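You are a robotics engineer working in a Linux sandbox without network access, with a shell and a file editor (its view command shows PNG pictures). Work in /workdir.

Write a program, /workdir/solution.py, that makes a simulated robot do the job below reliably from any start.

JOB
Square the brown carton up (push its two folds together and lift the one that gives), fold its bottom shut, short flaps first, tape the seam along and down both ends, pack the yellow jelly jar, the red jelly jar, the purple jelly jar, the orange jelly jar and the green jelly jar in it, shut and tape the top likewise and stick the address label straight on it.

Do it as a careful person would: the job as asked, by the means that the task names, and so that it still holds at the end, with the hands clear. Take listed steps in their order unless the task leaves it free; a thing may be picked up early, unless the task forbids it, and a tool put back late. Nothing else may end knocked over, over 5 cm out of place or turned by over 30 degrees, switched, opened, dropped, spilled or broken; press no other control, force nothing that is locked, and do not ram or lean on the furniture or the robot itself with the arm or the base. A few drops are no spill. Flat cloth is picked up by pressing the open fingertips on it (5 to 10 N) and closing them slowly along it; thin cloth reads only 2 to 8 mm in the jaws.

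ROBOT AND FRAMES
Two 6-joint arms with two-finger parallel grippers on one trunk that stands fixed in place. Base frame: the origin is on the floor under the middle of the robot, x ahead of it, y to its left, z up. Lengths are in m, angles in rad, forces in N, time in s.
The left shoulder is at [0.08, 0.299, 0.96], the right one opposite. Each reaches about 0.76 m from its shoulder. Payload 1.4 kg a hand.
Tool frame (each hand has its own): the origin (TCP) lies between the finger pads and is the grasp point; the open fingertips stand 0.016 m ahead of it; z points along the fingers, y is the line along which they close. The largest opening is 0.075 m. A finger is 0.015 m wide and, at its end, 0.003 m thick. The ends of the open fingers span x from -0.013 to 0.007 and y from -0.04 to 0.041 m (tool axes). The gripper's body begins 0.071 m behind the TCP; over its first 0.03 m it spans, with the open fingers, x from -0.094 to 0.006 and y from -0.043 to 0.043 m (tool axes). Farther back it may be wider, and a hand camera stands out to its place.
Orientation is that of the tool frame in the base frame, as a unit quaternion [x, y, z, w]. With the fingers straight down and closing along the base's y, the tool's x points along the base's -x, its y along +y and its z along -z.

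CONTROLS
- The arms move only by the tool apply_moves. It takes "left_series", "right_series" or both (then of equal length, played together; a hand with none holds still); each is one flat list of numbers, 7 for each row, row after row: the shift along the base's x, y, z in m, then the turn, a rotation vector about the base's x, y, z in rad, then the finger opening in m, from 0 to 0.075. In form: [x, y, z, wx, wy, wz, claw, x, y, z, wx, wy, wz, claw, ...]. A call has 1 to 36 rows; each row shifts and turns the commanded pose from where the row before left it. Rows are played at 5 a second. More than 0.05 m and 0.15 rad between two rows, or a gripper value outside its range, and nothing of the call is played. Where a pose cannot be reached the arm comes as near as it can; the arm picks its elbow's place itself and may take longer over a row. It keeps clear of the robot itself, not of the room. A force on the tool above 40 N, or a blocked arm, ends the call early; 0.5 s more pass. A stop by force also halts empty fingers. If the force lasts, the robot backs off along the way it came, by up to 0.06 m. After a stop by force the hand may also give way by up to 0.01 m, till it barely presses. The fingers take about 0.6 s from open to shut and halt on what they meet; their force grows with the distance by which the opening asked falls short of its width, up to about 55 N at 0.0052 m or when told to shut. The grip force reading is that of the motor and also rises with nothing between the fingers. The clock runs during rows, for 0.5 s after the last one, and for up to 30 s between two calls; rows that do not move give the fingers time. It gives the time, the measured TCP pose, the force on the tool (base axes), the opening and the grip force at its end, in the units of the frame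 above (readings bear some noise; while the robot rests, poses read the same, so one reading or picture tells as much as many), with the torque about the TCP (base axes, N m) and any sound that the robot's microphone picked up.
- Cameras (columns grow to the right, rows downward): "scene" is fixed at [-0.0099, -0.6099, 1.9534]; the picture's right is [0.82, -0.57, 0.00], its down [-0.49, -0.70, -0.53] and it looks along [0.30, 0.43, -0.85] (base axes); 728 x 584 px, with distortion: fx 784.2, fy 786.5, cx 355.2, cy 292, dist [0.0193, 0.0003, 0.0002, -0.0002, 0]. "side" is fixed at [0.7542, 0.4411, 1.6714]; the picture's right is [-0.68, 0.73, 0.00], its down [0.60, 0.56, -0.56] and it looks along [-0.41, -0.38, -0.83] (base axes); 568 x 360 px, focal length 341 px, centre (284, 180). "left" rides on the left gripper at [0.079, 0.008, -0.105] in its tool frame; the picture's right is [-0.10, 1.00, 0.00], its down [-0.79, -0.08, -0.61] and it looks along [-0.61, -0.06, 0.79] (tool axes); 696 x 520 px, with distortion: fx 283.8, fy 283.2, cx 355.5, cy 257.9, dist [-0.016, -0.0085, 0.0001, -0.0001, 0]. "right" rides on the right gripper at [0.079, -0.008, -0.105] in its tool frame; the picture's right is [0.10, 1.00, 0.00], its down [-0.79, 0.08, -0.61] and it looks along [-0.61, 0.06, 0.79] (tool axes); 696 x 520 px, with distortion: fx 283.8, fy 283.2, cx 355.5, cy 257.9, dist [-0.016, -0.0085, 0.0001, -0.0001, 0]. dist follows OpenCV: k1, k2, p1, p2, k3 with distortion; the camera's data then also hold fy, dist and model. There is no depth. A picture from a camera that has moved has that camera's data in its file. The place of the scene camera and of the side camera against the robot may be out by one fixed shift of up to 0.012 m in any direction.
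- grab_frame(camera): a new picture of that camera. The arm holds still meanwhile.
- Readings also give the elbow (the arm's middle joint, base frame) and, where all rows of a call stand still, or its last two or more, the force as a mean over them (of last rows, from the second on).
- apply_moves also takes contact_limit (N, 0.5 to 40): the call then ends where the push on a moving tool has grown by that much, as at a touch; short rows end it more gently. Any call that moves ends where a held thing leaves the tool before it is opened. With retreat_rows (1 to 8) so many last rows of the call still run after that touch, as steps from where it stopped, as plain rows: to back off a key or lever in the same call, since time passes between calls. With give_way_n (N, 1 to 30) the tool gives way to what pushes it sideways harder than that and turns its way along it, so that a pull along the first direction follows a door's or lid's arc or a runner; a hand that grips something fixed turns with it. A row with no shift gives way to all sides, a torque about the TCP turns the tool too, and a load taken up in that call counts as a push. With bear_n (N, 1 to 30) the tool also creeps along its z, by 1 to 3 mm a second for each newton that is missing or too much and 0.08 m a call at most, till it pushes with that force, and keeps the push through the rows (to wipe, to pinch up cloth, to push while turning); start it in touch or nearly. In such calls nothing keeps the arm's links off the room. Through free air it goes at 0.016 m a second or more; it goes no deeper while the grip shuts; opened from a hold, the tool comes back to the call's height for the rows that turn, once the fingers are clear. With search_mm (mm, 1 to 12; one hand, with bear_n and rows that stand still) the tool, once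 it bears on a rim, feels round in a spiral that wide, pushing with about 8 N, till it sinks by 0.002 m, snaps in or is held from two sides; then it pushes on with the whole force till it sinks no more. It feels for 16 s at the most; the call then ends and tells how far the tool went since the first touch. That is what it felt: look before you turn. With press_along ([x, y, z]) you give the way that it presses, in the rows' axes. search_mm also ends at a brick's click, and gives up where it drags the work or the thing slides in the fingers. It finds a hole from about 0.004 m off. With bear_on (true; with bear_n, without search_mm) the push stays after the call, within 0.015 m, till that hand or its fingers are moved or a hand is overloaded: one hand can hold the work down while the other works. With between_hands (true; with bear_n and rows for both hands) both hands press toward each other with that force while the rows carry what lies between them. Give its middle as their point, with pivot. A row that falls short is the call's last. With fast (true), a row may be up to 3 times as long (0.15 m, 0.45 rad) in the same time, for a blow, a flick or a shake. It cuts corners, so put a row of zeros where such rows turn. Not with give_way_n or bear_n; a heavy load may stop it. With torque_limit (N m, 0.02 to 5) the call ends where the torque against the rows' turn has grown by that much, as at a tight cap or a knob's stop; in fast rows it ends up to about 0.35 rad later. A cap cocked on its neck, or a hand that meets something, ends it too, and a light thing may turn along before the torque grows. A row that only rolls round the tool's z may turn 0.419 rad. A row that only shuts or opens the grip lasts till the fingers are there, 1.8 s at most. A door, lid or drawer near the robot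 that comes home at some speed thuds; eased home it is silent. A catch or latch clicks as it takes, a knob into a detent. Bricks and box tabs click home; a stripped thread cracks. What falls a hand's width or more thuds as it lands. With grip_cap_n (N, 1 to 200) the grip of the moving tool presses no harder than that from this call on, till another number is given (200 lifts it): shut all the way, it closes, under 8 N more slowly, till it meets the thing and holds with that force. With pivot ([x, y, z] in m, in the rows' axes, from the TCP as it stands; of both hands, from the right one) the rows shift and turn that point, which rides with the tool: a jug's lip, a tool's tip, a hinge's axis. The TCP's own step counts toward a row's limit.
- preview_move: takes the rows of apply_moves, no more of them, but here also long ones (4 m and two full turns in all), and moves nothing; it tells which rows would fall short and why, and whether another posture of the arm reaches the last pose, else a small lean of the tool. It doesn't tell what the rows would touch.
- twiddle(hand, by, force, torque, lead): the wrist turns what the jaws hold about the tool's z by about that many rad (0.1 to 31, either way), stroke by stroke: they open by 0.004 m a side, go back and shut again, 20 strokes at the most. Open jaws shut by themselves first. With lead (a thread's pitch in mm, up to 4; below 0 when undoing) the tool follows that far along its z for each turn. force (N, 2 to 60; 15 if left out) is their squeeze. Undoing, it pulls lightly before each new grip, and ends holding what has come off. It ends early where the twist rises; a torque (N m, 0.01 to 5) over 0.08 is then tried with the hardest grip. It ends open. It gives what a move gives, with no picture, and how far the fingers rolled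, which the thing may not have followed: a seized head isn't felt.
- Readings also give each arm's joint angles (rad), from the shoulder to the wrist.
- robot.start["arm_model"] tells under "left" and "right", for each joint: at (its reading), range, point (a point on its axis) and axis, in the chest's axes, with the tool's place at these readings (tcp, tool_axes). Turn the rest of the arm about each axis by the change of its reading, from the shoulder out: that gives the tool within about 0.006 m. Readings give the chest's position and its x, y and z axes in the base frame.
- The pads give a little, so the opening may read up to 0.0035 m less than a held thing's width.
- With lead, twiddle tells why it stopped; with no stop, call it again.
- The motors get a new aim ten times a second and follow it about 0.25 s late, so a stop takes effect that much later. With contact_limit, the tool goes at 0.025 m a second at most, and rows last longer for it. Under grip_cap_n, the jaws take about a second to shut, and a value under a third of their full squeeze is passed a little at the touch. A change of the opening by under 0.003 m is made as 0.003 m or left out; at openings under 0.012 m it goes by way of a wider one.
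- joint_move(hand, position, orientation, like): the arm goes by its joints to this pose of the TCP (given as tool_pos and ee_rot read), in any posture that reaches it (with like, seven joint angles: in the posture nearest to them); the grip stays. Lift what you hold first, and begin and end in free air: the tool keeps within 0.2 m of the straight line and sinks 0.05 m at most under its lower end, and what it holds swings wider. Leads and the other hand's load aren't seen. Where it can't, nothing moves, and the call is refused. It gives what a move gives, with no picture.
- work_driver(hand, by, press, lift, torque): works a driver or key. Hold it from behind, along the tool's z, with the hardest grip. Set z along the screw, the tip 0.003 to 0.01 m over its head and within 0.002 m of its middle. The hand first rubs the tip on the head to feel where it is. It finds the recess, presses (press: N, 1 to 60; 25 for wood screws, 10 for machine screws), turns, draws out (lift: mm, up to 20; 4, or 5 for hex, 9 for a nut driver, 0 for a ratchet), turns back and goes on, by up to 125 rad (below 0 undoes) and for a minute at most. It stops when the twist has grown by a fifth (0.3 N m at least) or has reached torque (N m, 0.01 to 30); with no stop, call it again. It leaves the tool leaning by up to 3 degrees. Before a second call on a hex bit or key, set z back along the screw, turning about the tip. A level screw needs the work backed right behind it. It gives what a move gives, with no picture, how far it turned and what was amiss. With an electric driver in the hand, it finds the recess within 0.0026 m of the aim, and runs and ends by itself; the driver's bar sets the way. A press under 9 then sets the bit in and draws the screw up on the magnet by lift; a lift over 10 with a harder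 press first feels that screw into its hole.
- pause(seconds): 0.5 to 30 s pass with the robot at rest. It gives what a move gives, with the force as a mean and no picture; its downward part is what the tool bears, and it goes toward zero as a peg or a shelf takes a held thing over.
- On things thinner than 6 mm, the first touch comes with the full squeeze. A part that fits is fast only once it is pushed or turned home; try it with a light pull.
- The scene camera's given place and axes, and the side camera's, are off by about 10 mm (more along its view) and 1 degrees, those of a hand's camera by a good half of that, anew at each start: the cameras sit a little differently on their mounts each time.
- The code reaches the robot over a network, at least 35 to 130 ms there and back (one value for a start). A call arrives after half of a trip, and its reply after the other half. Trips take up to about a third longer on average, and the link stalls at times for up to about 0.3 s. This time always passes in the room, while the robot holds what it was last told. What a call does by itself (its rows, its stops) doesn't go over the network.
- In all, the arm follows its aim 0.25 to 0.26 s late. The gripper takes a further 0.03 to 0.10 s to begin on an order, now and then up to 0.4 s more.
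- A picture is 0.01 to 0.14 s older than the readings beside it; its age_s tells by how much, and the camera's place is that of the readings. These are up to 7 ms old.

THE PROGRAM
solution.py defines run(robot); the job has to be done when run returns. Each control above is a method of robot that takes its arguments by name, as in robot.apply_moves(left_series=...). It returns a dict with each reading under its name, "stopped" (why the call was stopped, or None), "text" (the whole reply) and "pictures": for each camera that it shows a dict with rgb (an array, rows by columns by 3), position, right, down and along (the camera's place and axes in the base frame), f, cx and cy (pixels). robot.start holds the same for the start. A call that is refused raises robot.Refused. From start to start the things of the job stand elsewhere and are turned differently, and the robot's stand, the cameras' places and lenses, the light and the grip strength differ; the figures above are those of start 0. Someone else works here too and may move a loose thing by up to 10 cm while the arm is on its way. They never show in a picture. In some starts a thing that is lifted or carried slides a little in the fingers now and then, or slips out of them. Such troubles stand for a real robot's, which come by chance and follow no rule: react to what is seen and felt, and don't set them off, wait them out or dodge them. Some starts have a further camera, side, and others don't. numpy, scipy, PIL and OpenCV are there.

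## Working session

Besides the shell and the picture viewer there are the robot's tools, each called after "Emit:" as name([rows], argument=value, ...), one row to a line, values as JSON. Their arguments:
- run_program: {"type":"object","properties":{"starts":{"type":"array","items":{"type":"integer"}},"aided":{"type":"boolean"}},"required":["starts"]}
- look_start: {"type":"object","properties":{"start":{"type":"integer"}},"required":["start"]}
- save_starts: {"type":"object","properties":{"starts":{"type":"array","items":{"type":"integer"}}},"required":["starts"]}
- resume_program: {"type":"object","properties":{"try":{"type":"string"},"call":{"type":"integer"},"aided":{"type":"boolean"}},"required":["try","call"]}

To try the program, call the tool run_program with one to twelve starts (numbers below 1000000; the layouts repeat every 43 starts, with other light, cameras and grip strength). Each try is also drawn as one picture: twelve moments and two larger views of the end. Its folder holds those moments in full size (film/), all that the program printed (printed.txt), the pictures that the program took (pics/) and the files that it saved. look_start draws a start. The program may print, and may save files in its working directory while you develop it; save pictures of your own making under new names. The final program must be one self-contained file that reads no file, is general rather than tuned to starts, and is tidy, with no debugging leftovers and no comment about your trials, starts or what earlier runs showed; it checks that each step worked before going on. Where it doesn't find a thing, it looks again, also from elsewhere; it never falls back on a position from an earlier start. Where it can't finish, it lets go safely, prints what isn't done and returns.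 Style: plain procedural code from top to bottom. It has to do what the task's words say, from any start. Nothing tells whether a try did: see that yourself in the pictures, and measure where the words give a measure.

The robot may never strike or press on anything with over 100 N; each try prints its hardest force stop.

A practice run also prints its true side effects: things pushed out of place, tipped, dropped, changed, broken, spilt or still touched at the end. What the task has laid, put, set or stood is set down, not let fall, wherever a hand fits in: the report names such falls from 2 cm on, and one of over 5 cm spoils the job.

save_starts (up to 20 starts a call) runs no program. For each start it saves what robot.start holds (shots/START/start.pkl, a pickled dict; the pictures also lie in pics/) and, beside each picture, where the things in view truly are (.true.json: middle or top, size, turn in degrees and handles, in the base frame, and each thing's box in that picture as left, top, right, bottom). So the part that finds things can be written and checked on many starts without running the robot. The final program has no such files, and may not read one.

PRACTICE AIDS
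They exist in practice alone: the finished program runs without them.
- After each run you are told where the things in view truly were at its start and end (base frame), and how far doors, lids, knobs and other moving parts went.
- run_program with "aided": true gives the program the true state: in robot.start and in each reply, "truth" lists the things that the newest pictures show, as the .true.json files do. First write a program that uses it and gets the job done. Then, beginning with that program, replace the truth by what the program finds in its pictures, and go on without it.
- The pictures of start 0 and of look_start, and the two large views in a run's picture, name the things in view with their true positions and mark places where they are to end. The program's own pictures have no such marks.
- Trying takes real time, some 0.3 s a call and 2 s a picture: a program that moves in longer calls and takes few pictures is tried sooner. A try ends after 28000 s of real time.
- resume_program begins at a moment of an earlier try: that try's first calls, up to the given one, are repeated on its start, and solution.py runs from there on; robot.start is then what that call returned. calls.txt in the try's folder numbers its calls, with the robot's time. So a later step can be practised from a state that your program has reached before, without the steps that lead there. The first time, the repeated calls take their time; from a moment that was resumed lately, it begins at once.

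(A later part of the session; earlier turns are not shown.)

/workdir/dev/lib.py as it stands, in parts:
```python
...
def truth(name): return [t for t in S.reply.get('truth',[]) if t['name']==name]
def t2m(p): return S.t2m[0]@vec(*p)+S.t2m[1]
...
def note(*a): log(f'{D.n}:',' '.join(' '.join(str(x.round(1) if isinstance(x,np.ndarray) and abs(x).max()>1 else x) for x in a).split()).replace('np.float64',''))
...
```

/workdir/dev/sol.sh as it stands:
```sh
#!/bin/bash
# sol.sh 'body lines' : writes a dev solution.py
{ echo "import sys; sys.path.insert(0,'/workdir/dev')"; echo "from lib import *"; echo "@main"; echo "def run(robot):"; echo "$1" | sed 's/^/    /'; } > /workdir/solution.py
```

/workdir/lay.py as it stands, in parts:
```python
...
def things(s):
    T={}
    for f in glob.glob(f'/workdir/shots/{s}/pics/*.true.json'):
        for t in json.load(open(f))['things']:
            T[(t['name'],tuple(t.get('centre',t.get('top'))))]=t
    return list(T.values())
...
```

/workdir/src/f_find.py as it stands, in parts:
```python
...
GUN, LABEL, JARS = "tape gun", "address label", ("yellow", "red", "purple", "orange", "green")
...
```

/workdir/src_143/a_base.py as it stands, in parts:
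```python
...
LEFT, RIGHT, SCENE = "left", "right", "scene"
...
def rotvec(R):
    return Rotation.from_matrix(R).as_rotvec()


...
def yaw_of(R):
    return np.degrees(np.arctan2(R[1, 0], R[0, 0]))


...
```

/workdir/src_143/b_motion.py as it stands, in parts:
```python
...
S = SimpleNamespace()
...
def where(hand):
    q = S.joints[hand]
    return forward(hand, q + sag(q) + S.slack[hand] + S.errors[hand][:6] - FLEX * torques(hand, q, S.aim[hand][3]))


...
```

```bash
cd /workdir; cat >> dev/lib.py <<'E'
# label angles
def lab_note(tag):
    l=[t for t in truth('address label') if 'yaw' in t]; c=[t for t in truth('brown carton') if 'yaw' in t]
    off=np.degrees(rotvec(S.t2m[0])[2]) if hasattr(S,'t2m') else 0
    R=where(LEFT)[1]; Ra=S.aim[LEFT][1]; hy=lambda R:np.degrees(np.arctan2(R[1,0],R[0,0]))
    est=S.things.get(LABEL)
    note('LAB',tag,'true',l and (round(l[0]['yaw']+90+off,1),l[0].get('tilt')),'est',est and round(yaw_of(est.R),1),'carton true',c and round(c[0]['yaw']+off,1),'est',round(S.box.yaw,1),f'hand x {hy(R):.1f} aim {hy(Ra):.1f} roll {np.degrees(np.arcsin(R[2,0])):.1f}')
def _wrap(name,when=lambda *a:True):
    f=globals()[name]
    def g(*a,**k):
        if when(*a): lab_note('>'+name)
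        r=f(*a,**k)
        if when(*a): lab_note('<'+name)
        return r
    g.__name__=name; globals()[name]=g
_wrap('see_thing',lambda n,h:n==LABEL); _wrap('close',lambda h:h==LEFT and sys._getframe(2).f_code.co_name=='take_label')
for _n in('still_on_feeder','press_label','wipe_label'): _wrap(_n)
E
dev/sol.sh "job(robot)"; timeout 550 python3 dev/dry.py | tail -5; grep -h LAB log.txt 2>/dev/null | tail -12; cat dev/dry.py | head -40
```

```text
end 0 905
travel.l[r0.04 ] travel.r[r0.04 ] together.l[r0.11 ] together.r[r0.04 R-0 ] stand_up.r[r0.10 ] fold.r[r0.04 ] close.l[O-17 B-15] turn_far_flap.r[r0.04 ] let_go_of_flap.r[r0.11 ] let_go_of_flap.l[r0.10 ] close.r[r0.12 O-17 B-15] roll.r[O-5 ] roll.l[O-5 ] lift_off.l[r0.14 ] hand_over.r[O-17 ] hand_over.l[O-17 ] set_down.r[B-14] take_jar.l[r0.14 ] pack_jar.l[r0.04 ] set_down.l[B-14] take_jar.r[r0.04 ] pack_jar.r[r0.04 ] take_label.l[B-3]
"dry run of solution.py on a kinematic stand-in: catches reach problems and typos"
import sys,os,pickle,glob,shutil,re
os.makedirs('/tmp/dry/my',exist_ok=True); os.chdir('/tmp/dry'); [os.remove(f) for f in glob.glob('*.*')]
sys.path.insert(0,'/workdir/dev'); import lib; from lib import *
class Fake:
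    class Refused(Exception): pass
    def __init__(s,n):
        s.start=pickle.load(open(f'/workdir/shots/{n}/start.pkl','rb')); s.r=dict(s.start); s.t=0; s.pics=s.start['pictures']; s.r.pop('pictures'); s.r['truth']=[]; s.r['stopped']=None; s.r['heard']='rip'
    def sync(s):
        for h in HANDS:
            p,R=S.command[h]; q=inverse(h,p,R)[0]
            if S.aim[h][3].any() or S.load[h][0]: q=q-torques(h,q,S.aim[h][3])/STIFFNESS
            k=SIDE[h]; p,R=forward(h,q)
            s.r[h+'_joint angles']=[-k*q[0],q[1],0,q[2],q[3],k*q[4]+np.pi/2,-k*q[5]]; s.r[h+'_tool_pos']=p.tolist(); s.r[h+'_ee_rot']=Rotation.from_matrix(R).as_quat().tolist(); s.r[h+'_opening']=S.aim[h][2]; S.joints[h]=q
        S.reply=s.r
    def apply_moves(s,**k): s.r['time_s']+=0.5+max(len(v) for n,v in k.items() if 'series' in n)/35; return s.r
    def joint_move(s,**k): return s.r
    def pause(s,**k): return s.r
    def grab_frame(s,camera): return {**s.r,'pictures':{camera:s.pics[camera]}}
F=Fake(os.environ.get("START",17)); _p=lib._play; W={}
def _play(rows,**k):
    fn=[f.function for f in inspect.stack(0)[2:] if f.function not in('move','move_both','push_with','shift','settle','play')][0]
    for h,v in rows.items():
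        for i in list(range(0,len(v),3))+[len(v)-1]:
            o=rows[OTHER[h]][i] if OTHER[h] in rows else S.aim[OTHER[h]]; g=pose_balls(h,v[i])
            m=W.setdefault((fn,h[0]),[9]*4)
            for j,x in enumerate((reserve(h,*v[i][:2]),gaps(g,ROBOT_BOXES).min(),gaps(g,[],pose_balls(OTHER[h],o)).min(),gaps(g,thing_boxes()+(carton_boxes() if os.environ.get('CB') else [])).min())): m[j]=min(m[j],x)
    r=_p(rows,**k); F.sync(); return r
lib._play=_play; _i=lib.init
def init(*a,**k): _i(*a,**k); F.sync()
lib.init=init
def _c(name,**a): S.heard+='rip'; return getattr(F,name)(**a)
lib._call=_c
lib.call=lib._call; lib.S.swaying=False; lib.snap=lambda:None
lib.follow_carton=lambda v,b,*a:(b,0.7+b.skew*1e-3); _pin=lib.pin_lip; lib.pin_lip=lambda *a:_pin(*a) or True
lib.check_things=lambda:None; lib.has_moved=lambda *a:False; lib.see_carton=lambda *a,**k:0; lib.see_thing=lambda *a,**k:True; lib.tape_missing=lambda h:lib.look_from(h,*END_VIEW[h]) and False; lib.see_gun=lambda h:None; lib.S.views=[]; lib.still_on_feeder=lambda l:False; lib.seen_on_carton=lambda v:True; lib.holds=lambda h,a,b:S.aim[h][2]<0.01 and (b>0.01 or sys._getframe(2).f_code.co_name not in ("busy","fold_shut","fold_short_flaps") or S.box.under<45 and (h==RIGHT or S.box.flaps[2]<5))
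def report(): return ' '.join(f"{f}.{h}[{'r%.2f '%m[0]*int(m[0]<0.15)}{'R%.0f '%(m[1]*1e3)*int(m[1]<0)}{'O%.0f '%(m[2]*1e3)*int(m[2]<0)}{'B%.0f'%(m[3]*1e3)*int(m[3]<0.003)}]" for (f,h),m in W.items() if m[0]<0.15 or min(m[1:3])<0 or m[3]<0.003)
if __name__=='__main__':
    g={}; exec(open(sys.argv[1] if len(sys.argv)>1 else '/workdir/solution.py').read(),g); g['run'](F)
    t=open('log.txt').read() if os.path.exists('log.txt') else ''
```

```bash
cd /workdir; grep -h "LAB\|FAIL\|ALL DONE" /tmp/dry/log.txt | tail -14; cat solution.py
```

```text
0: LAB >close true [] est 1.7 carton true [] est -166 hand x 91.7 aim 91.7 roll 0.0
0: LAB <close true [] est 1.7 carton true [] est -166 hand x 91.7 aim 91.7 roll 0.0
0: LAB >press_label true [] est None carton true [] est -166 hand x 104.0 aim 104.0 roll 0.0
0: LAB <press_label true [] est None carton true [] est -166 hand x 104.0 aim 104.0 roll 0.0
0: LAB >wipe_label true [] est None carton true [] est -166 hand x 135.0 aim 135.0 roll -22.0
0: LAB <wipe_label true [] est None carton true [] est -166 hand x 135.0 aim 135.0 roll -22.0
0: ALL DONE
import sys; sys.path.insert(0,'/workdir/dev')
from lib import *
@main
def run(robot):
    job(robot)
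```

Emit:
run_program(starts=[2007,431,433,435,436,438,439,441,442,444,445,447], aided=true)

```text
start 2007: the program ran to its end; ended at 1353 s after 935 calls; force stops 0; side effects: none; picture: runs/144_start2007/film.png
truly, at the start (base frame, m): brown carton middle [0.531, -0.134, 0.742], turned -101.0 degrees; jelly jar middle [0.426, 0.252, 0.772], turned -111.0 degrees; brown carton inside top [0.487, -0.125, 0.818], turned -101.0 degrees; jelly jar middle [0.39, 0.053, 0.772], turned -41.0 degrees; jelly jar middle [0.397, 0.387, 0.772], turned 24.0 degrees; jelly jar middle [0.411, -0.617, 0.772], turned -58.0 degrees; jelly jar middle [0.526, -0.633, 0.772], turned -31.0 degrees; address label middle [0.562, 0.119, 0.815], turned -66.0 degrees; brown carton back bottom flap middle [0.415, -0.264, 0.751], turned to 0.0 degrees (shut 90.0, open 0.0); gift tag box middle [0.62, 0.385, 0.755], turned -82.0 degrees; brown carton right wall middle [0.496, -0.315, 0.744], turned to 2.0 degrees (shut 90.0, open 0.0); brown carton back wall middle [0.502, -0.281, 0.751], turned to 178.0 degrees (shut 90.0, open 0.0)
truly, at the end (base frame, m): brown carton middle [0.516, -0.202, 0.792], turned -161.0 degrees; jelly jar middle [0.559, -0.092, 0.78], turned 116.0 degrees; brown carton inside top [0.49, -0.13, 0.748], turned -161.0 degrees; jelly jar middle [0.412, -0.145, 0.78], turned 34.0 degrees; jelly jar middle [0.485, -0.115, 0.776], turned -149.0 degrees; jelly jar middle [0.467, -0.183, 0.779], turned 9.0 degrees; jelly jar middle [0.54, -0.158, 0.779], turned 81.0 degrees; address label middle [0.476, -0.114, 0.848], turned -76.0 degrees; brown carton right top flap middle [0.418, -0.154, 0.839], turned to 89.9 degrees (shut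 90.0, open 0.0); brown carton right wall middle [0.383, -0.168, 0.792], turned to 88.2 degrees (shut 90.0, open 0.0); brown carton front top flap middle [0.503, -0.166, 0.843], turned to 89.7 degrees (shut 90.0, open 0.0); brown carton back top flap middle [0.473, -0.095, 0.843], turned to 90.2 degrees (shut 90.0, open 0.0); brown carton back wall middle [0.461, -0.059, 0.792], turned to 91.8 degrees (shut 90.0, open 0.0); brown carton front bottom flap middle [0.503, -0.166, 0.742], turned to 90.0 degrees (shut 90.0, open 0.0); brown carton left top flap middle [0.558, -0.107, 0.839], turned to 89.9 degrees (shut 90.0, open 0.0); brown carton back bottom flap middle [0.473, -0.095, 0.742], turned to 90.0 degrees (shut 90.0, open 0.0)
truly, parts that move: brown carton back bottom flap turns from 90 (shut) to 0 (open) degrees: 0 at the start, -12.7 to 90.3 on the way, 90 at the end; brown carton right wall turns from 90 (shut) to 0 (open) degrees: 2 at the start, 2 to 89.2 on the way, 88.2 at the end; brown carton back wall turns from 90 (shut) to 0 (open) degrees: 178 at the start, 69.9 to 178 on the way, 91.8 at the end; brown carton back top flap turns from 90 (shut) to 0 (open) degrees: 0 at the start, -7 to 90.3 on the way, 90.2 at the end; brown carton front bottom flap turns from 90 (shut) to 0 (open) degrees: 0 at the start, -8.3 to 90.3 on the way, 90 at the end; brown carton left bottom flap turns from 90 (shut) to 0 (open) degrees: 0 at the start, 0 to 97.7 on the way, 89.7 at the end; brown carton right bottom flap turns from 90 (shut) to 0 (open) degrees: -0 at the start, -1 to 100.8 on the way, 89.7 at the end; brown carton left wall turns from 90 (shut) to 0 (open) degrees: 2 at the start, 2 to 110.1 on the way, 88.2 at the end

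start 431: the program ran to its end; ended at 289 s after 227 calls; force stops 0; side effects: none; picture: runs/144_start431/film.png
truly, at the start (base frame, m): brown carton middle [0.484, -0.119, 0.742], turned -62.0 degrees; jelly jar middle [0.536, 0.262, 0.772], turned -148.0 degrees; brown carton inside top [0.444, -0.14, 0.818], turned -62.0 degrees; jelly jar middle [0.624, 0.28, 0.772], turned -137.0 degrees; jelly jar middle [0.449, 0.091, 0.772], turned -89.0 degrees; jelly jar middle [0.407, -0.589, 0.772], turned -6.0 degrees; jelly jar middle [0.506, -0.574, 0.772], turned -143.0 degrees; address label middle [0.638, 0.14, 0.815], turned -79.0 degrees; brown carton back bottom flap middle [0.475, -0.293, 0.751], turned to 0.0 degrees (shut 90.0, open 0.0); brown carton right bottom flap middle [0.495, -0.323, 0.744], turned to -0.0 degrees (shut 90.0, open 0.0); gift tag box middle [0.62, 0.385, 0.755], turned -82.0 degrees; red tape gun middle [0.559, -0.433, 0.769], turned 10.0 degrees; brown carton front bottom flap middle [0.405, -0.161, 0.742], turned to 0.0 degrees (shut 90.0, open 0.0)
truly, at the end (base frame, m): brown carton middle [0.588, -0.043, 0.742], turned -96.0 degrees; jelly jar middle [0.491, 0.404, 0.773], turned -39.0 degrees; brown carton inside top [0.543, -0.039, 0.818], turned -96.0 degrees; jelly jar middle [0.624, 0.28, 0.772], turned -137.0 degrees; jelly jar middle [0.437, 0.307, 0.773], turned -119.0 degrees; jelly jar middle [0.407, -0.589, 0.772], turned -6.0 degrees; jelly jar middle [0.506, -0.574, 0.772], turned -143.0 degrees; address label middle [0.638, 0.14, 0.815], turned -79.0 degrees; brown carton back bottom flap middle [0.485, -0.173, 0.799], turned to 1.1 degrees (shut 90.0, open 0.0); brown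 carton right bottom flap middle [0.484, -0.214, 0.768], turned to -0.8 degrees (shut 90.0, open 0.0); brown carton back wall middle [0.573, -0.182, 0.8], turned to 158.8 degrees (shut 90.0, open 0.0); brown carton right wall middle [0.569, -0.223, 0.769], turned to 21.2 degrees (shut 90.0, open 0.0); red tape gun middle [0.559, -0.433, 0.769], turned 10.0 degrees; brown carton left bottom flap middle [0.507, 0.006, 0.772], turned to 1.0 degrees (shut 90.0, open 0.0); brown carton front bottom flap middle [0.499, -0.034, 0.742], turned to 0.0 degrees (shut 90.0, open 0.0); gift tag box middle [0.62, 0.385, 0.755], turned -82.0 degrees
truly, parts that move: brown carton back bottom flap turns from 90 (shut) to 0 (open) degrees: 0 at the start, -2.6 to 2.2 on the way, 1.1 at the end; brown carton right bottom flap turns from 90 (shut) to 0 (open) degrees: -0 at the start, -0.9 to 1.1 on the way, -0.8 at the end; brown carton front bottom flap turns from 90 (shut) to 0 (open) degrees: 0 at the start, -5.9 to 0 on the way, 0 at the end; brown carton left bottom flap turns from 90 (shut) to 0 (open) degrees: 0 at the start, 0 to 1.1 on the way, 1 at the end; brown carton back wall turns from 90 (shut) to 0 (open) degrees: 178 at the start, 69.2 to 178 on the way, 158.8 at the end; brown carton left wall turns from 90 (shut) to 0 (open) degrees: 2 at the start, 2 to 110.8 on the way, 21.2 at the end; brown carton back top flap turns from 90 (shut) to 0 (open) degrees: 0 at the start, 0 to 0.1 on the way, 0.1 at the end; brown carton right top flap turns from 90 (shut) to 0 (open) degrees: -0 at the start, -0.1 to -0 on the way, -0.1 at the end
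square carton: the carton is not to be seen
square carton: the carton is not to be seen
square carton: the carton is not to be seen
square carton: the carton is not to be seen
square carton: the carton is not to be seen
square carton: the carton is not to be seen
square carton: the carton is not to be seen

start 433: the program ran to its end; ended at 1326 s after 866 calls; force stops 0; side effects: none; picture: runs/144_start433/film.png
truly, at the start (base frame, m): brown carton middle [0.495, 0.035, 0.742], turned -90.0 degrees; jelly jar middle [0.468, 0.208, 0.772], turned 140.0 degrees; brown carton inside top [0.45, 0.035, 0.818], turned -90.0 degrees; jelly jar middle [0.554, 0.397, 0.772], turned -69.0 degrees; jelly jar middle [0.424, 0.398, 0.772], turned 12.0 degrees; jelly jar middle [0.407, -0.493, 0.772], turned 92.0 degrees; jelly jar middle [0.571, -0.491, 0.772], turned 111.0 degrees; address label middle [0.59, 0.255, 0.815], turned -90.0 degrees; red tape gun middle [0.539, -0.353, 0.769], turned 5.0 degrees; brown carton right bottom flap middle [0.41, -0.15, 0.744], turned to -0.0 degrees (shut 90.0, open 0.0); brown carton back bottom flap middle [0.406, -0.115, 0.751], turned to 0.0 degrees (shut 90.0, open 0.0); gift tag box middle [0.62, 0.485, 0.755], turned -82.0 degrees; brown carton right wall middle [0.495, -0.15, 0.744], turned to 2.0 degrees (shut 90.0, open 0.0); parcel twine middle [0.66, -0.54, 0.778], turned -90.0 degrees
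truly, at the end (base frame, m): brown carton middle [0.528, -0.137, 0.792], turned -160.0 degrees; brown carton inside top [0.502, -0.065, 0.748], turned -160.0 degrees; jelly jar middle [0.427, -0.079, 0.78], turned -149.0 degrees; jelly jar middle [0.497, -0.05, 0.776], turned -162.0 degrees; jelly jar middle [0.479, -0.119, 0.779], turned -139.0 degrees; address label middle [0.489, -0.044, 0.845], turned -71.0 degrees; brown carton right top flap middle [0.431, -0.09, 0.839], turned to 89.9 degrees (shut 90.0, open 0.0); brown carton right wall middle [0.395, -0.104, 0.792], turned to 88.6 degrees (shut 90.0, open 0.0); brown carton front top flap middle [0.515, -0.101, 0.843], turned to 90.2 degrees (shut 90.0, open 0.0); brown carton back top flap middle [0.485, -0.03, 0.843], turned to 90.2 degrees (shut 90.0, open 0.0); red tape gun middle [0.545, -0.356, 0.769], turned 6.0 degrees; brown carton back wall middle [0.472, 0.006, 0.792], turned to 91.4 degrees (shut 90.0, open 0.0); brown carton front bottom flap middle [0.515, -0.101, 0.742], turned to 90.0 degrees (shut 90.0, open 0.0); label feeder middle [0.616, 0.255, 0.777], turned -90.0 degrees; brown carton left top flap middle [0.57, -0.041, 0.839], turned to 89.9 degrees (shut 90.0, open 0.0); brown carton back bottom flap middle [0.485, -0.03, 0.742], turned to 90.0 degrees (shut 90.0, open 0.0)
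truly, parts that move: brown carton right bottom flap turns from 90 (shut) to 0 (open) degrees: -0 at the start, -0 to 101.5 on the way, 89.7 at the end; brown carton back bottom flap turns from 90 (shut) to 0 (open) degrees: 0 at the start, -12.5 to 90.3 on the way, 90 at the end; brown carton right wall turns from 90 (shut) to 0 (open) degrees: 2 at the start, 2 to 108.8 on the way, 88.6 at the end; brown carton back wall turns from 90 (shut) to 0 (open) degrees: 178 at the start, 71.2 to 178 on the way, 91.4 at the end; brown carton left bottom flap turns from 90 (shut) to 0 (open) degrees: 0 at the start, 0 to 98.5 on the way, 89.7 at the end; brown carton right top flap turns from 90 (shut) to 0 (open) degrees: -0 at the start, -0 to 109.7 on the way, 89.9 at the end; brown carton front bottom flap turns from 90 (shut) to 0 (open) degrees: 0 at the start, -9.6 to 90.3 on the way, 90 at the end; brown carton left wall turns from 90 (shut) to 0 (open) degrees: 2 at the start, 2 to 108.8 on the way, 88.6 at the end
square carton: the yellow jar is no longer between the fingers

start 435: the program ran to its end; ended at 1355 s after 891 calls; force stops 0; side effects: none; picture: runs/144_start435/film.png
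truly, at the start (base frame, m): brown carton middle [0.475, 0.031, 0.743], turned -111.0 degrees; jelly jar middle [0.492, 0.316, 0.772], turned 178.0 degrees; brown carton inside top [0.433, 0.047, 0.82], turned -111.0 degrees; jelly jar middle [0.385, 0.391, 0.772], turned -88.0 degrees; jelly jar middle [0.496, 0.416, 0.772], turned -75.0 degrees; jelly jar middle [0.439, -0.452, 0.772], turned 23.0 degrees; jelly jar middle [0.527, -0.472, 0.772], turned 128.0 degrees; address label middle [0.641, 0.354, 0.815], turned -88.0 degrees; brown carton right wall middle [0.41, -0.142, 0.744], turned to 2.0 degrees (shut 90.0, open 0.0); brown carton right bottom flap middle [0.33, -0.112, 0.744], turned to -0.0 degrees (shut 90.0, open 0.0); brown carton right top flap middle [0.489, -0.172, 0.745], turned to 0.3 degrees (shut 90.0, open 0.0); brown carton back wall middle [0.422, -0.109, 0.751], turned to 178.0 degrees (shut 90.0, open 0.0); red tape gun middle [0.553, -0.226, 0.769], turned 19.0 degrees; brown carton back bottom flap middle [0.339, -0.078, 0.751], turned to 0.0 degrees (shut 90.0, open 0.0); brown carton back top flap middle [0.505, -0.14, 0.751], turned to 0.2 degrees (shut 90.0, open 0.0); parcel twine middle [0.66, -0.44, 0.778], turned -90.0 degrees
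truly, at the end (base frame, m): brown carton middle [0.521, -0.096, 0.792], turned -156.0 degrees; brown carton inside top [0.49, -0.026, 0.748], turned -156.0 degrees; jelly jar middle [0.417, -0.043, 0.78], turned -79.0 degrees; jelly jar middle [0.483, -0.009, 0.776], turned 115.0 degrees; jelly jar middle [0.471, -0.084, 0.78], turned 148.0 degrees; jelly jar middle [0.541, -0.048, 0.779], turned -168.0 degrees; address label middle [0.473, -0.001, 0.846], turned -68.0 degrees; brown carton right top flap middle [0.421, -0.055, 0.839], turned to 89.9 degrees (shut 90.0, open 0.0); brown carton right wall middle [0.386, -0.071, 0.792], turned to 88.7 degrees (shut 90.0, open 0.0); brown carton front top flap middle [0.506, -0.061, 0.843], turned to 89.9 degrees (shut 90.0, open 0.0); brown carton back wall middle [0.456, 0.044, 0.792], turned to 91.3 degrees (shut 90.0, open 0.0); brown carton back top flap middle [0.472, 0.009, 0.843], turned to 90.2 degrees (shut 90.0, open 0.0); brown carton front bottom flap middle [0.506, -0.061, 0.742], turned to 90.0 degrees (shut 90.0, open 0.0); red tape gun middle [0.584, -0.18, 0.769], turned -6.0 degrees; brown carton left top flap middle [0.556, 0.003, 0.839], turned to 89.9 degrees (shut 90.0, open 0.0); brown carton back bottom flap middle [0.472, 0.009, 0.742], turned to 90.0 degrees (shut 90.0, open 0.0)
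truly, parts that move: brown carton right wall turns from 90 (shut) to 0 (open) degrees: 2 at the start, 2 to 91.7 on the way, 88.7 at the end; brown carton right bottom flap turns from 90 (shut) to 0 (open) degrees: -0 at the start, -1.6 to 102.9 on the way, 89.7 at the end; brown carton right top flap turns from 90 (shut) to 0 (open) degrees: 0.3 at the start, -0.1 to 109.7 on the way, 89.9 at the end; brown carton back wall turns from 90 (shut) to 0 (open) degrees: 178 at the start, 72.8 to 178 on the way, 91.3 at the end; brown carton back bottom flap turns from 90 (shut) to 0 (open) degrees: 0 at the start, -13.6 to 90.3 on the way, 90 at the end; brown carton back top flap turns from 90 (shut) to 0 (open) degrees: 0.2 at the start, -7 to 90.3 on the way, 90.2 at the end; brown carton left bottom flap turns from 90 (shut) to 0 (open) degrees: 0 at the start, -0.1 to 95 on the way, 89.7 at the end; brown carton front bottom flap turns from 90 (shut) to 0 (open) degrees: 0 at the start, -10 to 90.3 on the way, 90 at the end
square carton: the tape gun has been moved

start 436: the program ran to its end; ended at 1362 s after 878 calls; force stops 0; side effects: none; picture: runs/144_start436/film.png
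truly, at the start (base frame, m): jelly jar middle [0.404, 0.309, 0.772], turned -67.0 degrees; brown carton inside top [0.45, 0.135, 0.818], turned -90.0 degrees; jelly jar middle [0.388, 0.486, 0.772], turned -109.0 degrees; jelly jar middle [0.435, 0.399, 0.772], turned 92.0 degrees; jelly jar middle [0.544, -0.376, 0.772], turned -138.0 degrees; jelly jar middle [0.374, -0.433, 0.772], turned 126.0 degrees; address label middle [0.59, 0.355, 0.815], turned -90.0 degrees; brown carton left bottom flap middle [0.41, 0.17, 0.748], turned to 0.0 degrees (shut 90.0, open 0.0); brown carton front bottom flap middle [0.406, 0.135, 0.742], turned to 0.0 degrees (shut 90.0, open 0.0); red tape gun middle [0.539, -0.253, 0.769], turned 5.0 degrees; brown carton left wall middle [0.495, 0.17, 0.748], turned to 2.0 degrees (shut 90.0, open 0.0); parcel twine middle [0.66, -0.44, 0.778], turned -90.0 degrees; brown carton back bottom flap middle [0.406, -0.015, 0.751], turned to 0.0 degrees (shut 90.0, open 0.0); brown carton left top flap middle [0.58, 0.17, 0.748], turned to 0.0 degrees (shut 90.0, open 0.0); label feeder middle [0.616, 0.355, 0.777], turned -90.0 degrees; brown carton right bottom flap middle [0.41, -0.05, 0.744], turned to -0.0 degrees (shut 90.0, open 0.0)
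truly, at the end (base frame, m): brown carton middle [0.527, -0.103, 0.792], turned -157.0 degrees; jelly jar middle [0.557, 0.01, 0.78], turned 175.0 degrees; jelly jar middle [0.424, -0.049, 0.78], turned -118.0 degrees; jelly jar middle [0.494, -0.017, 0.776], turned -77.0 degrees; jelly jar middle [0.478, -0.089, 0.779], turned -104.0 degrees; jelly jar middle [0.549, -0.058, 0.779], turned -95.0 degrees; address label middle [0.483, -0.011, 0.845], turned -68.0 degrees; brown carton right top flap middle [0.427, -0.06, 0.839], turned to 89.9 degrees (shut 90.0, open 0.0); brown carton right wall middle [0.392, -0.076, 0.792], turned to 88.1 degrees (shut 90.0, open 0.0); brown carton front top flap middle [0.512, -0.067, 0.843], turned to 89.9 degrees (shut 90.0, open 0.0); brown carton back wall middle [0.463, 0.037, 0.792], turned to 91.9 degrees (shut 90.0, open 0.0); red tape gun middle [0.541, -0.261, 0.769], turned 5.0 degrees; brown carton back top flap middle [0.478, 0.002, 0.843], turned to 90.2 degrees (shut 90.0, open 0.0); label feeder middle [0.616, 0.355, 0.777], turned -90.0 degrees; brown carton front bottom flap middle [0.512, -0.067, 0.742], turned to 90.0 degrees (shut 90.0, open 0.0); brown carton left top flap middle [0.564, -0.006, 0.839], turned to 89.9 degrees (shut 90.0, open 0.0)
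truly, parts that move: brown carton left bottom flap turns from 90 (shut) to 0 (open) degrees: 0 at the start, 0 to 98.8 on the way, 89.7 at the end; brown carton front bottom flap turns from 90 (shut) to 0 (open) degrees: 0 at the start, -9.5 to 90.3 on the way, 90 at the end; brown carton left wall turns from 90 (shut) to 0 (open) degrees: 2 at the start, 2 to 108.6 on the way, 88.1 at the end; brown carton back bottom flap turns from 90 (shut) to 0 (open) degrees: 0 at the start, -22.8 to 90.3 on the way, 90 at the end; brown carton left top flap turns from 90 (shut) to 0 (open) degrees: 0 at the start, -0.8 to 104.8 on the way, 89.9 at the end; brown carton right bottom flap turns from 90 (shut) to 0 (open) degrees: -0 at the start, -1.6 to 102.8 on the way, 89.7 at the end; brown carton front top flap turns from 90 (shut) to 0 (open) degrees: 0 at the start, -13.6 to 90.3 on the way, 89.9 at the end; brown carton right wall turns from 90 (shut) to 0 (open) degrees: 2 at the start, 2 to 94.9 on the way, 88.1 at the end

start 438: the program ran to its end; ended at 1526 s after 1056 calls; force stops 0; side effects: none; picture: runs/144_start438/film.png
truly, at the start (base frame, m): brown carton middle [0.495, 0.035, 0.742], turned -90.0 degrees; jelly jar middle [0.493, 0.191, 0.772], turned -1.0 degrees; brown carton inside top [0.45, 0.035, 0.818], turned -90.0 degrees; jelly jar middle [0.366, 0.319, 0.772], turned 104.0 degrees; jelly jar middle [0.477, 0.387, 0.772], turned -10.0 degrees; jelly jar middle [0.358, -0.485, 0.772], turned -152.0 degrees; jelly jar middle [0.504, -0.492, 0.772], turned -132.0 degrees; address label middle [0.59, 0.255, 0.815], turned -90.0 degrees; red tape gun middle [0.539, -0.353, 0.769], turned 5.0 degrees; brown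 carton right bottom flap middle [0.41, -0.15, 0.744], turned to -0.0 degrees (shut 90.0, open 0.0); brown carton back bottom flap middle [0.406, -0.115, 0.751], turned to 0.0 degrees (shut 90.0, open 0.0); gift tag box middle [0.62, 0.485, 0.755], turned -82.0 degrees; parcel twine middle [0.66, -0.54, 0.778], turned -90.0 degrees; brown carton back wall middle [0.495, -0.115, 0.751], turned to 178.0 degrees (shut 90.0, open 0.0)
truly, at the end (base frame, m): brown carton middle [0.535, -0.118, 0.792], turned -157.0 degrees; jelly jar middle [0.567, -0.006, 0.78], turned 178.0 degrees; brown carton inside top [0.506, -0.047, 0.748], turned -157.0 degrees; jelly jar middle [0.426, -0.067, 0.78], turned 123.0 degrees; jelly jar middle [0.497, -0.034, 0.776], turned -178.0 degrees; jelly jar middle [0.485, -0.103, 0.78], turned -15.0 degrees; jelly jar middle [0.556, -0.074, 0.779], turned -69.0 degrees; address label middle [0.489, -0.027, 0.845], turned -69.0 degrees; brown carton right top flap middle [0.435, -0.075, 0.839], turned to 89.9 degrees (shut 90.0, open 0.0); brown carton right wall middle [0.4, -0.09, 0.792], turned to 88.1 degrees (shut 90.0, open 0.0); brown carton front top flap middle [0.52, -0.082, 0.843], turned to 89.9 degrees (shut 90.0, open 0.0); brown carton back top flap middle [0.487, -0.013, 0.843], turned to 90.2 degrees (shut 90.0, open 0.0); red tape gun middle [0.545, -0.355, 0.769], turned 5.0 degrees; brown carton back wall middle [0.472, 0.022, 0.792], turned to 91.9 degrees (shut 90.0, open 0.0); brown carton front bottom flap middle [0.52, -0.082, 0.742], turned to 90.0 degrees (shut 90.0, open 0.0); label feeder middle [0.616, 0.255, 0.777], turned -90.0 degrees
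truly, parts that move: brown carton right bottom flap turns from 90 (shut) to 0 (open) degrees: -0 at the start, -0.1 to 106.8 on the way, 89.7 at the end; brown carton back bottom flap turns from 90 (shut) to 0 (open) degrees: 0 at the start, -13.1 to 90.3 on the way, 90 at the end; brown carton back wall turns from 90 (shut) to 0 (open) degrees: 178 at the start, 71.7 to 178 on the way, 91.9 at the end; brown carton left bottom flap turns from 90 (shut) to 0 (open) degrees: 0 at the start, 0 to 97.2 on the way, 89.7 at the end; brown carton right wall turns from 90 (shut) to 0 (open) degrees: 2 at the start, 2 to 97.3 on the way, 88.1 at the end; brown carton right top flap turns from 90 (shut) to 0 (open) degrees: -0 at the start, -0 to 109.7 on the way, 89.9 at the end; brown carton front bottom flap turns from 90 (shut) to 0 (open) degrees: 0 at the start, -9 to 90.3 on the way, 90 at the end; brown carton left wall turns from 90 (shut) to 0 (open) degrees: 2 at the start, 2 to 108.3 on the way, 88.1 at the end
shut and tape: the fingers do not hold both short flaps
shut and tape: a move was stopped (stopped in row 6 (right hand): the held thing left the tool; the commanded pose is now the measured one)

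start 439: the program ran to its end; ended at 1352 s after 930 calls; force stops 0; side effects: none; picture: runs/144_start439/film.png
truly, at the start (base frame, m): brown carton middle [0.514, 0.071, 0.742], turned -89.0 degrees; jelly jar middle [0.685, 0.17, 0.772], turned -162.0 degrees; brown carton inside top [0.469, 0.07, 0.818], turned -89.0 degrees; jelly jar middle [0.431, 0.469, 0.772], turned 148.0 degrees; jelly jar middle [0.516, 0.43, 0.772], turned -135.0 degrees; jelly jar middle [0.407, -0.455, 0.772], turned -170.0 degrees; jelly jar middle [0.484, -0.506, 0.772], turned -65.0 degrees; address label middle [0.509, 0.27, 0.815], turned -99.0 degrees; brown carton left bottom flap middle [0.428, 0.105, 0.748], turned to 0.0 degrees (shut 90.0, open 0.0); brown carton front bottom flap middle [0.425, 0.07, 0.742], turned to 0.0 degrees (shut 90.0, open 0.0); brown carton left wall middle [0.513, 0.106, 0.748], turned to 2.0 degrees (shut 90.0, open 0.0); label feeder middle [0.535, 0.266, 0.777], turned -99.0 degrees; brown carton back bottom flap middle [0.426, -0.08, 0.751], turned to 0.0 degrees (shut 90.0, open 0.0); red tape gun middle [0.546, -0.297, 0.769], turned 11.0 degrees; brown carton left top flap middle [0.598, 0.106, 0.748], turned to 0.0 degrees (shut 90.0, open 0.0); brown carton right bottom flap middle [0.43, -0.115, 0.744], turned to -0.0 degrees (shut 90.0, open 0.0)
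truly, at the end (base frame, m): brown carton middle [0.526, -0.133, 0.792], turned -161.0 degrees; jelly jar middle [0.568, -0.021, 0.78], turned -10.0 degrees; brown carton inside top [0.501, -0.06, 0.748], turned -161.0 degrees; jelly jar middle [0.424, -0.072, 0.78], turned 121.0 degrees; jelly jar middle [0.497, -0.045, 0.776], turned -11.0 degrees; jelly jar middle [0.489, -0.114, 0.779], turned -46.0 degrees; jelly jar middle [0.552, -0.09, 0.779], turned -4.0 degrees; address label middle [0.488, -0.035, 0.845], turned -71.0 degrees; brown carton right top flap middle [0.429, -0.085, 0.839], turned to 89.9 degrees (shut 90.0, open 0.0); brown carton right wall middle [0.393, -0.098, 0.792], turned to 88.1 degrees (shut 90.0, open 0.0); brown carton front top flap middle [0.514, -0.097, 0.843], turned to 90.1 degrees (shut 90.0, open 0.0); label feeder middle [0.535, 0.266, 0.777], turned -99.0 degrees; brown carton back top flap middle [0.483, -0.025, 0.843], turned to 90.2 degrees (shut 90.0, open 0.0); red tape gun middle [0.55, -0.301, 0.769], turned 10.0 degrees; brown carton back wall middle [0.471, 0.011, 0.792], turned to 91.9 degrees (shut 90.0, open 0.0); brown carton left top flap middle [0.568, -0.038, 0.839], turned to 89.9 degrees (shut 90.0, open 0.0)
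truly, parts that move: brown carton left bottom flap turns from 90 (shut) to 0 (open) degrees: 0 at the start, 0 to 97.9 on the way, 89.7 at the end; brown carton front bottom flap turns from 90 (shut) to 0 (open) degrees: 0 at the start, -10.7 to 90.3 on the way, 90 at the end; brown carton left wall turns from 90 (shut) to 0 (open) degrees: 2 at the start, 2 to 111.8 on the way, 88.1 at the end; brown carton back bottom flap turns from 90 (shut) to 0 (open) degrees: 0 at the start, -11.6 to 90.3 on the way, 90 at the end; brown carton left top flap turns from 90 (shut) to 0 (open) degrees: 0 at the start, -0.9 to 109.6 on the way, 89.9 at the end; brown carton right bottom flap turns from 90 (shut) to 0 (open) degrees: -0 at the start, -1.5 to 105.5 on the way, 89.7 at the end; brown carton right wall turns from 90 (shut) to 0 (open) degrees: 2 at the start, 2 to 111.8 on the way, 88.1 at the end; brown carton back wall turns from 90 (shut) to 0 (open) degrees: 178 at the start, 68.2 to 178 on the way, 91.9 at the end

start 441: the program ran to its end; ended at 1495 s after 997 calls; force stops 0; side effects: none; picture: runs/144_start441/film.png
truly, at the start (base frame, m): brown carton middle [0.451, -0.089, 0.742], turned -65.0 degrees; jelly jar middle [0.49, 0.249, 0.772], turned 179.0 degrees; brown carton inside top [0.411, -0.108, 0.819], turned -65.0 degrees; jelly jar middle [0.51, 0.164, 0.772], turned 16.0 degrees; jelly jar middle [0.524, 0.399, 0.772], turned -92.0 degrees; jelly jar middle [0.424, -0.572, 0.772], turned 8.0 degrees; jelly jar middle [0.514, -0.588, 0.772], turned -95.0 degrees; address label middle [0.639, 0.22, 0.815], turned -62.0 degrees; brown carton right bottom flap middle [0.452, -0.293, 0.744], turned to -0.0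 degrees (shut 90.0, open 0.0); brown carton back bottom flap middle [0.433, -0.262, 0.751], turned to 0.1 degrees (shut 90.0, open 0.0); gift tag box middle [0.62, 0.435, 0.755], turned -82.0 degrees; red tape gun middle [0.573, -0.367, 0.769], turned -6.0 degrees
truly, at the end (base frame, m): brown carton middle [0.536, -0.131, 0.792], turned -158.0 degrees; jelly jar middle [0.57, -0.019, 0.78], turned 49.0 degrees; brown carton inside top [0.508, -0.06, 0.748], turned -158.0 degrees; jelly jar middle [0.428, -0.077, 0.78], turned 55.0 degrees; jelly jar middle [0.5, -0.046, 0.776], turned 58.0 degrees; jelly jar middle [0.487, -0.114, 0.779], turned -153.0 degrees; jelly jar middle [0.559, -0.086, 0.779], turned -59.0 degrees; address label middle [0.493, -0.038, 0.845], turned -69.0 degrees; brown carton right top flap middle [0.437, -0.087, 0.839], turned to 89.9 degrees (shut 90.0, open 0.0); brown carton right wall middle [0.402, -0.102, 0.792], turned to 88.3 degrees (shut 90.0, open 0.0); brown carton front top flap middle [0.522, -0.096, 0.843], turned to 90.1 degrees (shut 90.0, open 0.0); brown carton back top flap middle [0.489, -0.026, 0.843], turned to 90.2 degrees (shut 90.0, open 0.0); brown carton back wall middle [0.475, 0.01, 0.792], turned to 91.7 degrees (shut 90.0, open 0.0); red tape gun middle [0.563, -0.384, 0.769], turned -24.0 degrees; brown carton front bottom flap middle [0.522, -0.096, 0.742], turned to 90.0 degrees (shut 90.0, open 0.0); brown carton left top flap middle [0.575, -0.035, 0.839], turned to 89.9 degrees (shut 90.0, open 0.0)
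truly, parts that move: brown carton right bottom flap turns from 90 (shut) to 0 (open) degrees: -0 at the start, -0.1 to 100.2 on the way, 89.7 at the end; brown carton back bottom flap turns from 90 (shut) to 0 (open) degrees: 0.1 at the start, -10.2 to 90.3 on the way, 90 at the end; brown carton back wall turns from 90 (shut) to 0 (open) degrees: 178 at the start, 70.4 to 178 on the way, 91.7 at the end; brown carton front bottom flap turns from 90 (shut) to 0 (open) degrees: 0 at the start, -9.4 to 90.3 on the way, 90 at the end; brown carton left bottom flap turns from 90 (shut) to 0 (open) degrees: 0 at the start, 0 to 113.4 on the way, 89.7 at the end; brown carton back top flap turns from 90 (shut) to 0 (open) degrees: 0 at the start, -6.6 to 90.3 on the way, 90.2 at the end; brown carton left wall turns from 90 (shut) to 0 (open) degrees: 2 at the start, 2 to 109.6 on the way, 88.3 at the end; brown carton front top flap turns from 90 (shut) to 0 (open) degrees: 0 at the start, -13 to 90.3 on the way, 90.1 at the end
square carton: the tape gun has been moved

start 442: the program ran to its end; ended at 1293 s after 852 calls; force stops 0; side effects: none; picture: runs/144_start442/film.png
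truly, at the start (base frame, m): brown carton middle [0.43, 0.078, 0.742], turned -85.0 degrees; jelly jar middle [0.421, 0.277, 0.772], turned 39.0 degrees; brown carton inside top [0.385, 0.073, 0.818], turned -85.0 degrees; jelly jar middle [0.329, 0.382, 0.772], turned 164.0 degrees; jelly jar middle [0.443, 0.386, 0.772], turned 77.0 degrees; jelly jar middle [0.521, -0.428, 0.772], turned 117.0 degrees; jelly jar middle [0.368, -0.501, 0.772], turned 4.0 degrees; address label middle [0.579, 0.319, 0.815], turned -110.0 degrees; red tape gun middle [0.464, -0.248, 0.769], turned 6.0 degrees; parcel twine middle [0.61, -0.49, 0.778], turned -90.0 degrees; gift tag box middle [0.57, 0.535, 0.755], turned -82.0 degrees; brown carton right bottom flap middle [0.363, -0.115, 0.744], turned to -0.0 degrees (shut 90.0, open 0.0); brown carton back bottom flap middle [0.356, -0.08, 0.751], turned to 0.0 degrees (shut 90.0, open 0.0); brown carton right wall middle [0.447, -0.107, 0.744], turned to 2.0 degrees (shut 90.0, open 0.0)
truly, at the end (base frame, m): brown carton middle [0.523, -0.096, 0.792], turned -157.0 degrees; jelly jar middle [0.552, 0.017, 0.78], turned -93.0 degrees; brown carton inside top [0.493, -0.026, 0.748], turned -157.0 degrees; jelly jar middle [0.418, -0.042, 0.78], turned 171.0 degrees; jelly jar middle [0.484, -0.01, 0.776], turned -112.0 degrees; jelly jar middle [0.474, -0.086, 0.779], turned 166.0 degrees; jelly jar middle [0.548, -0.05, 0.78], turned 153.0 degrees; address label middle [0.478, -0.002, 0.846], turned -67.0 degrees; brown carton right top flap middle [0.422, -0.054, 0.839], turned to 89.9 degrees (shut 90.0, open 0.0); red tape gun middle [0.464, -0.252, 0.769], turned 7.0 degrees; brown carton right wall middle [0.388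, -0.07, 0.792], turned to 88.2 degrees (shut 90.0, open 0.0); brown carton front top flap middle [0.508, -0.061, 0.843], turned to 89.8 degrees (shut 90.0, open 0.0); brown carton back wall middle [0.458, 0.043, 0.792], turned to 91.8 degrees (shut 90.0, open 0.0); brown carton back top flap middle [0.473, 0.008, 0.843], turned to 90.3 degrees (shut 90.0, open 0.0); label feeder middle [0.603, 0.31, 0.777], turned -110.0 degrees; brown carton front bottom flap middle [0.508, -0.061, 0.742], turned to 90.0 degrees (shut 90.0, open 0.0)
truly, parts that move: brown carton right bottom flap turns from 90 (shut) to 0 (open) degrees: -0 at the start, -1.5 to 106.7 on the way, 89.7 at the end; brown carton back bottom flap turns from 90 (shut) to 0 (open) degrees: 0 at the start, -14.3 to 90.3 on the way, 90 at the end; brown carton right wall turns from 90 (shut) to 0 (open) degrees: 2 at the start, 2 to 110 on the way, 88.2 at the end; brown carton left bottom flap turns from 90 (shut) to 0 (open) degrees: 0 at the start, 0 to 101.7 on the way, 89.7 at the end; brown carton left wall turns from 90 (shut) to 0 (open) degrees: 2 at the start, 2 to 110 on the way, 88.2 at the end; brown carton left top flap turns from 90 (shut) to 0 (open) degrees: 0 at the start, -1.3 to 108.8 on the way, 89.9 at the end; brown carton front bottom flap turns from 90 (shut) to 0 (open) degrees: 0 at the start, -8.8 to 90.3 on the way, 90 at the end; brown carton back wall turns from 90 (shut) to 0 (open) degrees: 178 at the start, 70 to 178 on the way, 91.8 at the end

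start 444: the program ran to its end; ended at 1342 s after 879 calls; force stops 0; side effects: none; picture: runs/144_start444/film.png
truly, at the start (base frame, m): brown carton middle [0.492, 0.064, 0.742], turned -78.0 degrees; jelly jar middle [0.444, 0.255, 0.772], turned -175.0 degrees; brown carton inside top [0.448, 0.055, 0.818], turned -78.0 degrees; jelly jar middle [0.401, 0.466, 0.772], turned 165.0 degrees; jelly jar middle [0.576, 0.368, 0.772], turned 121.0 degrees; jelly jar middle [0.379, -0.471, 0.772], turned 8.0 degrees; jelly jar middle [0.518, -0.517, 0.772], turned -41.0 degrees; address label middle [0.618, 0.243, 0.815], turned -85.0 degrees; red tape gun middle [0.574, -0.3, 0.769], turned 8.0 degrees; brown carton right bottom flap middle [0.446, -0.134, 0.744], turned to -0.0 degrees (shut 90.0, open 0.0); brown carton back bottom flap middle [0.435, -0.101, 0.751], turned to 0.0 degrees (shut 90.0, open 0.0); gift tag box middle [0.62, 0.485, 0.755], turned -82.0 degrees; parcel twine middle [0.66, -0.54, 0.778], turned -90.0 degrees
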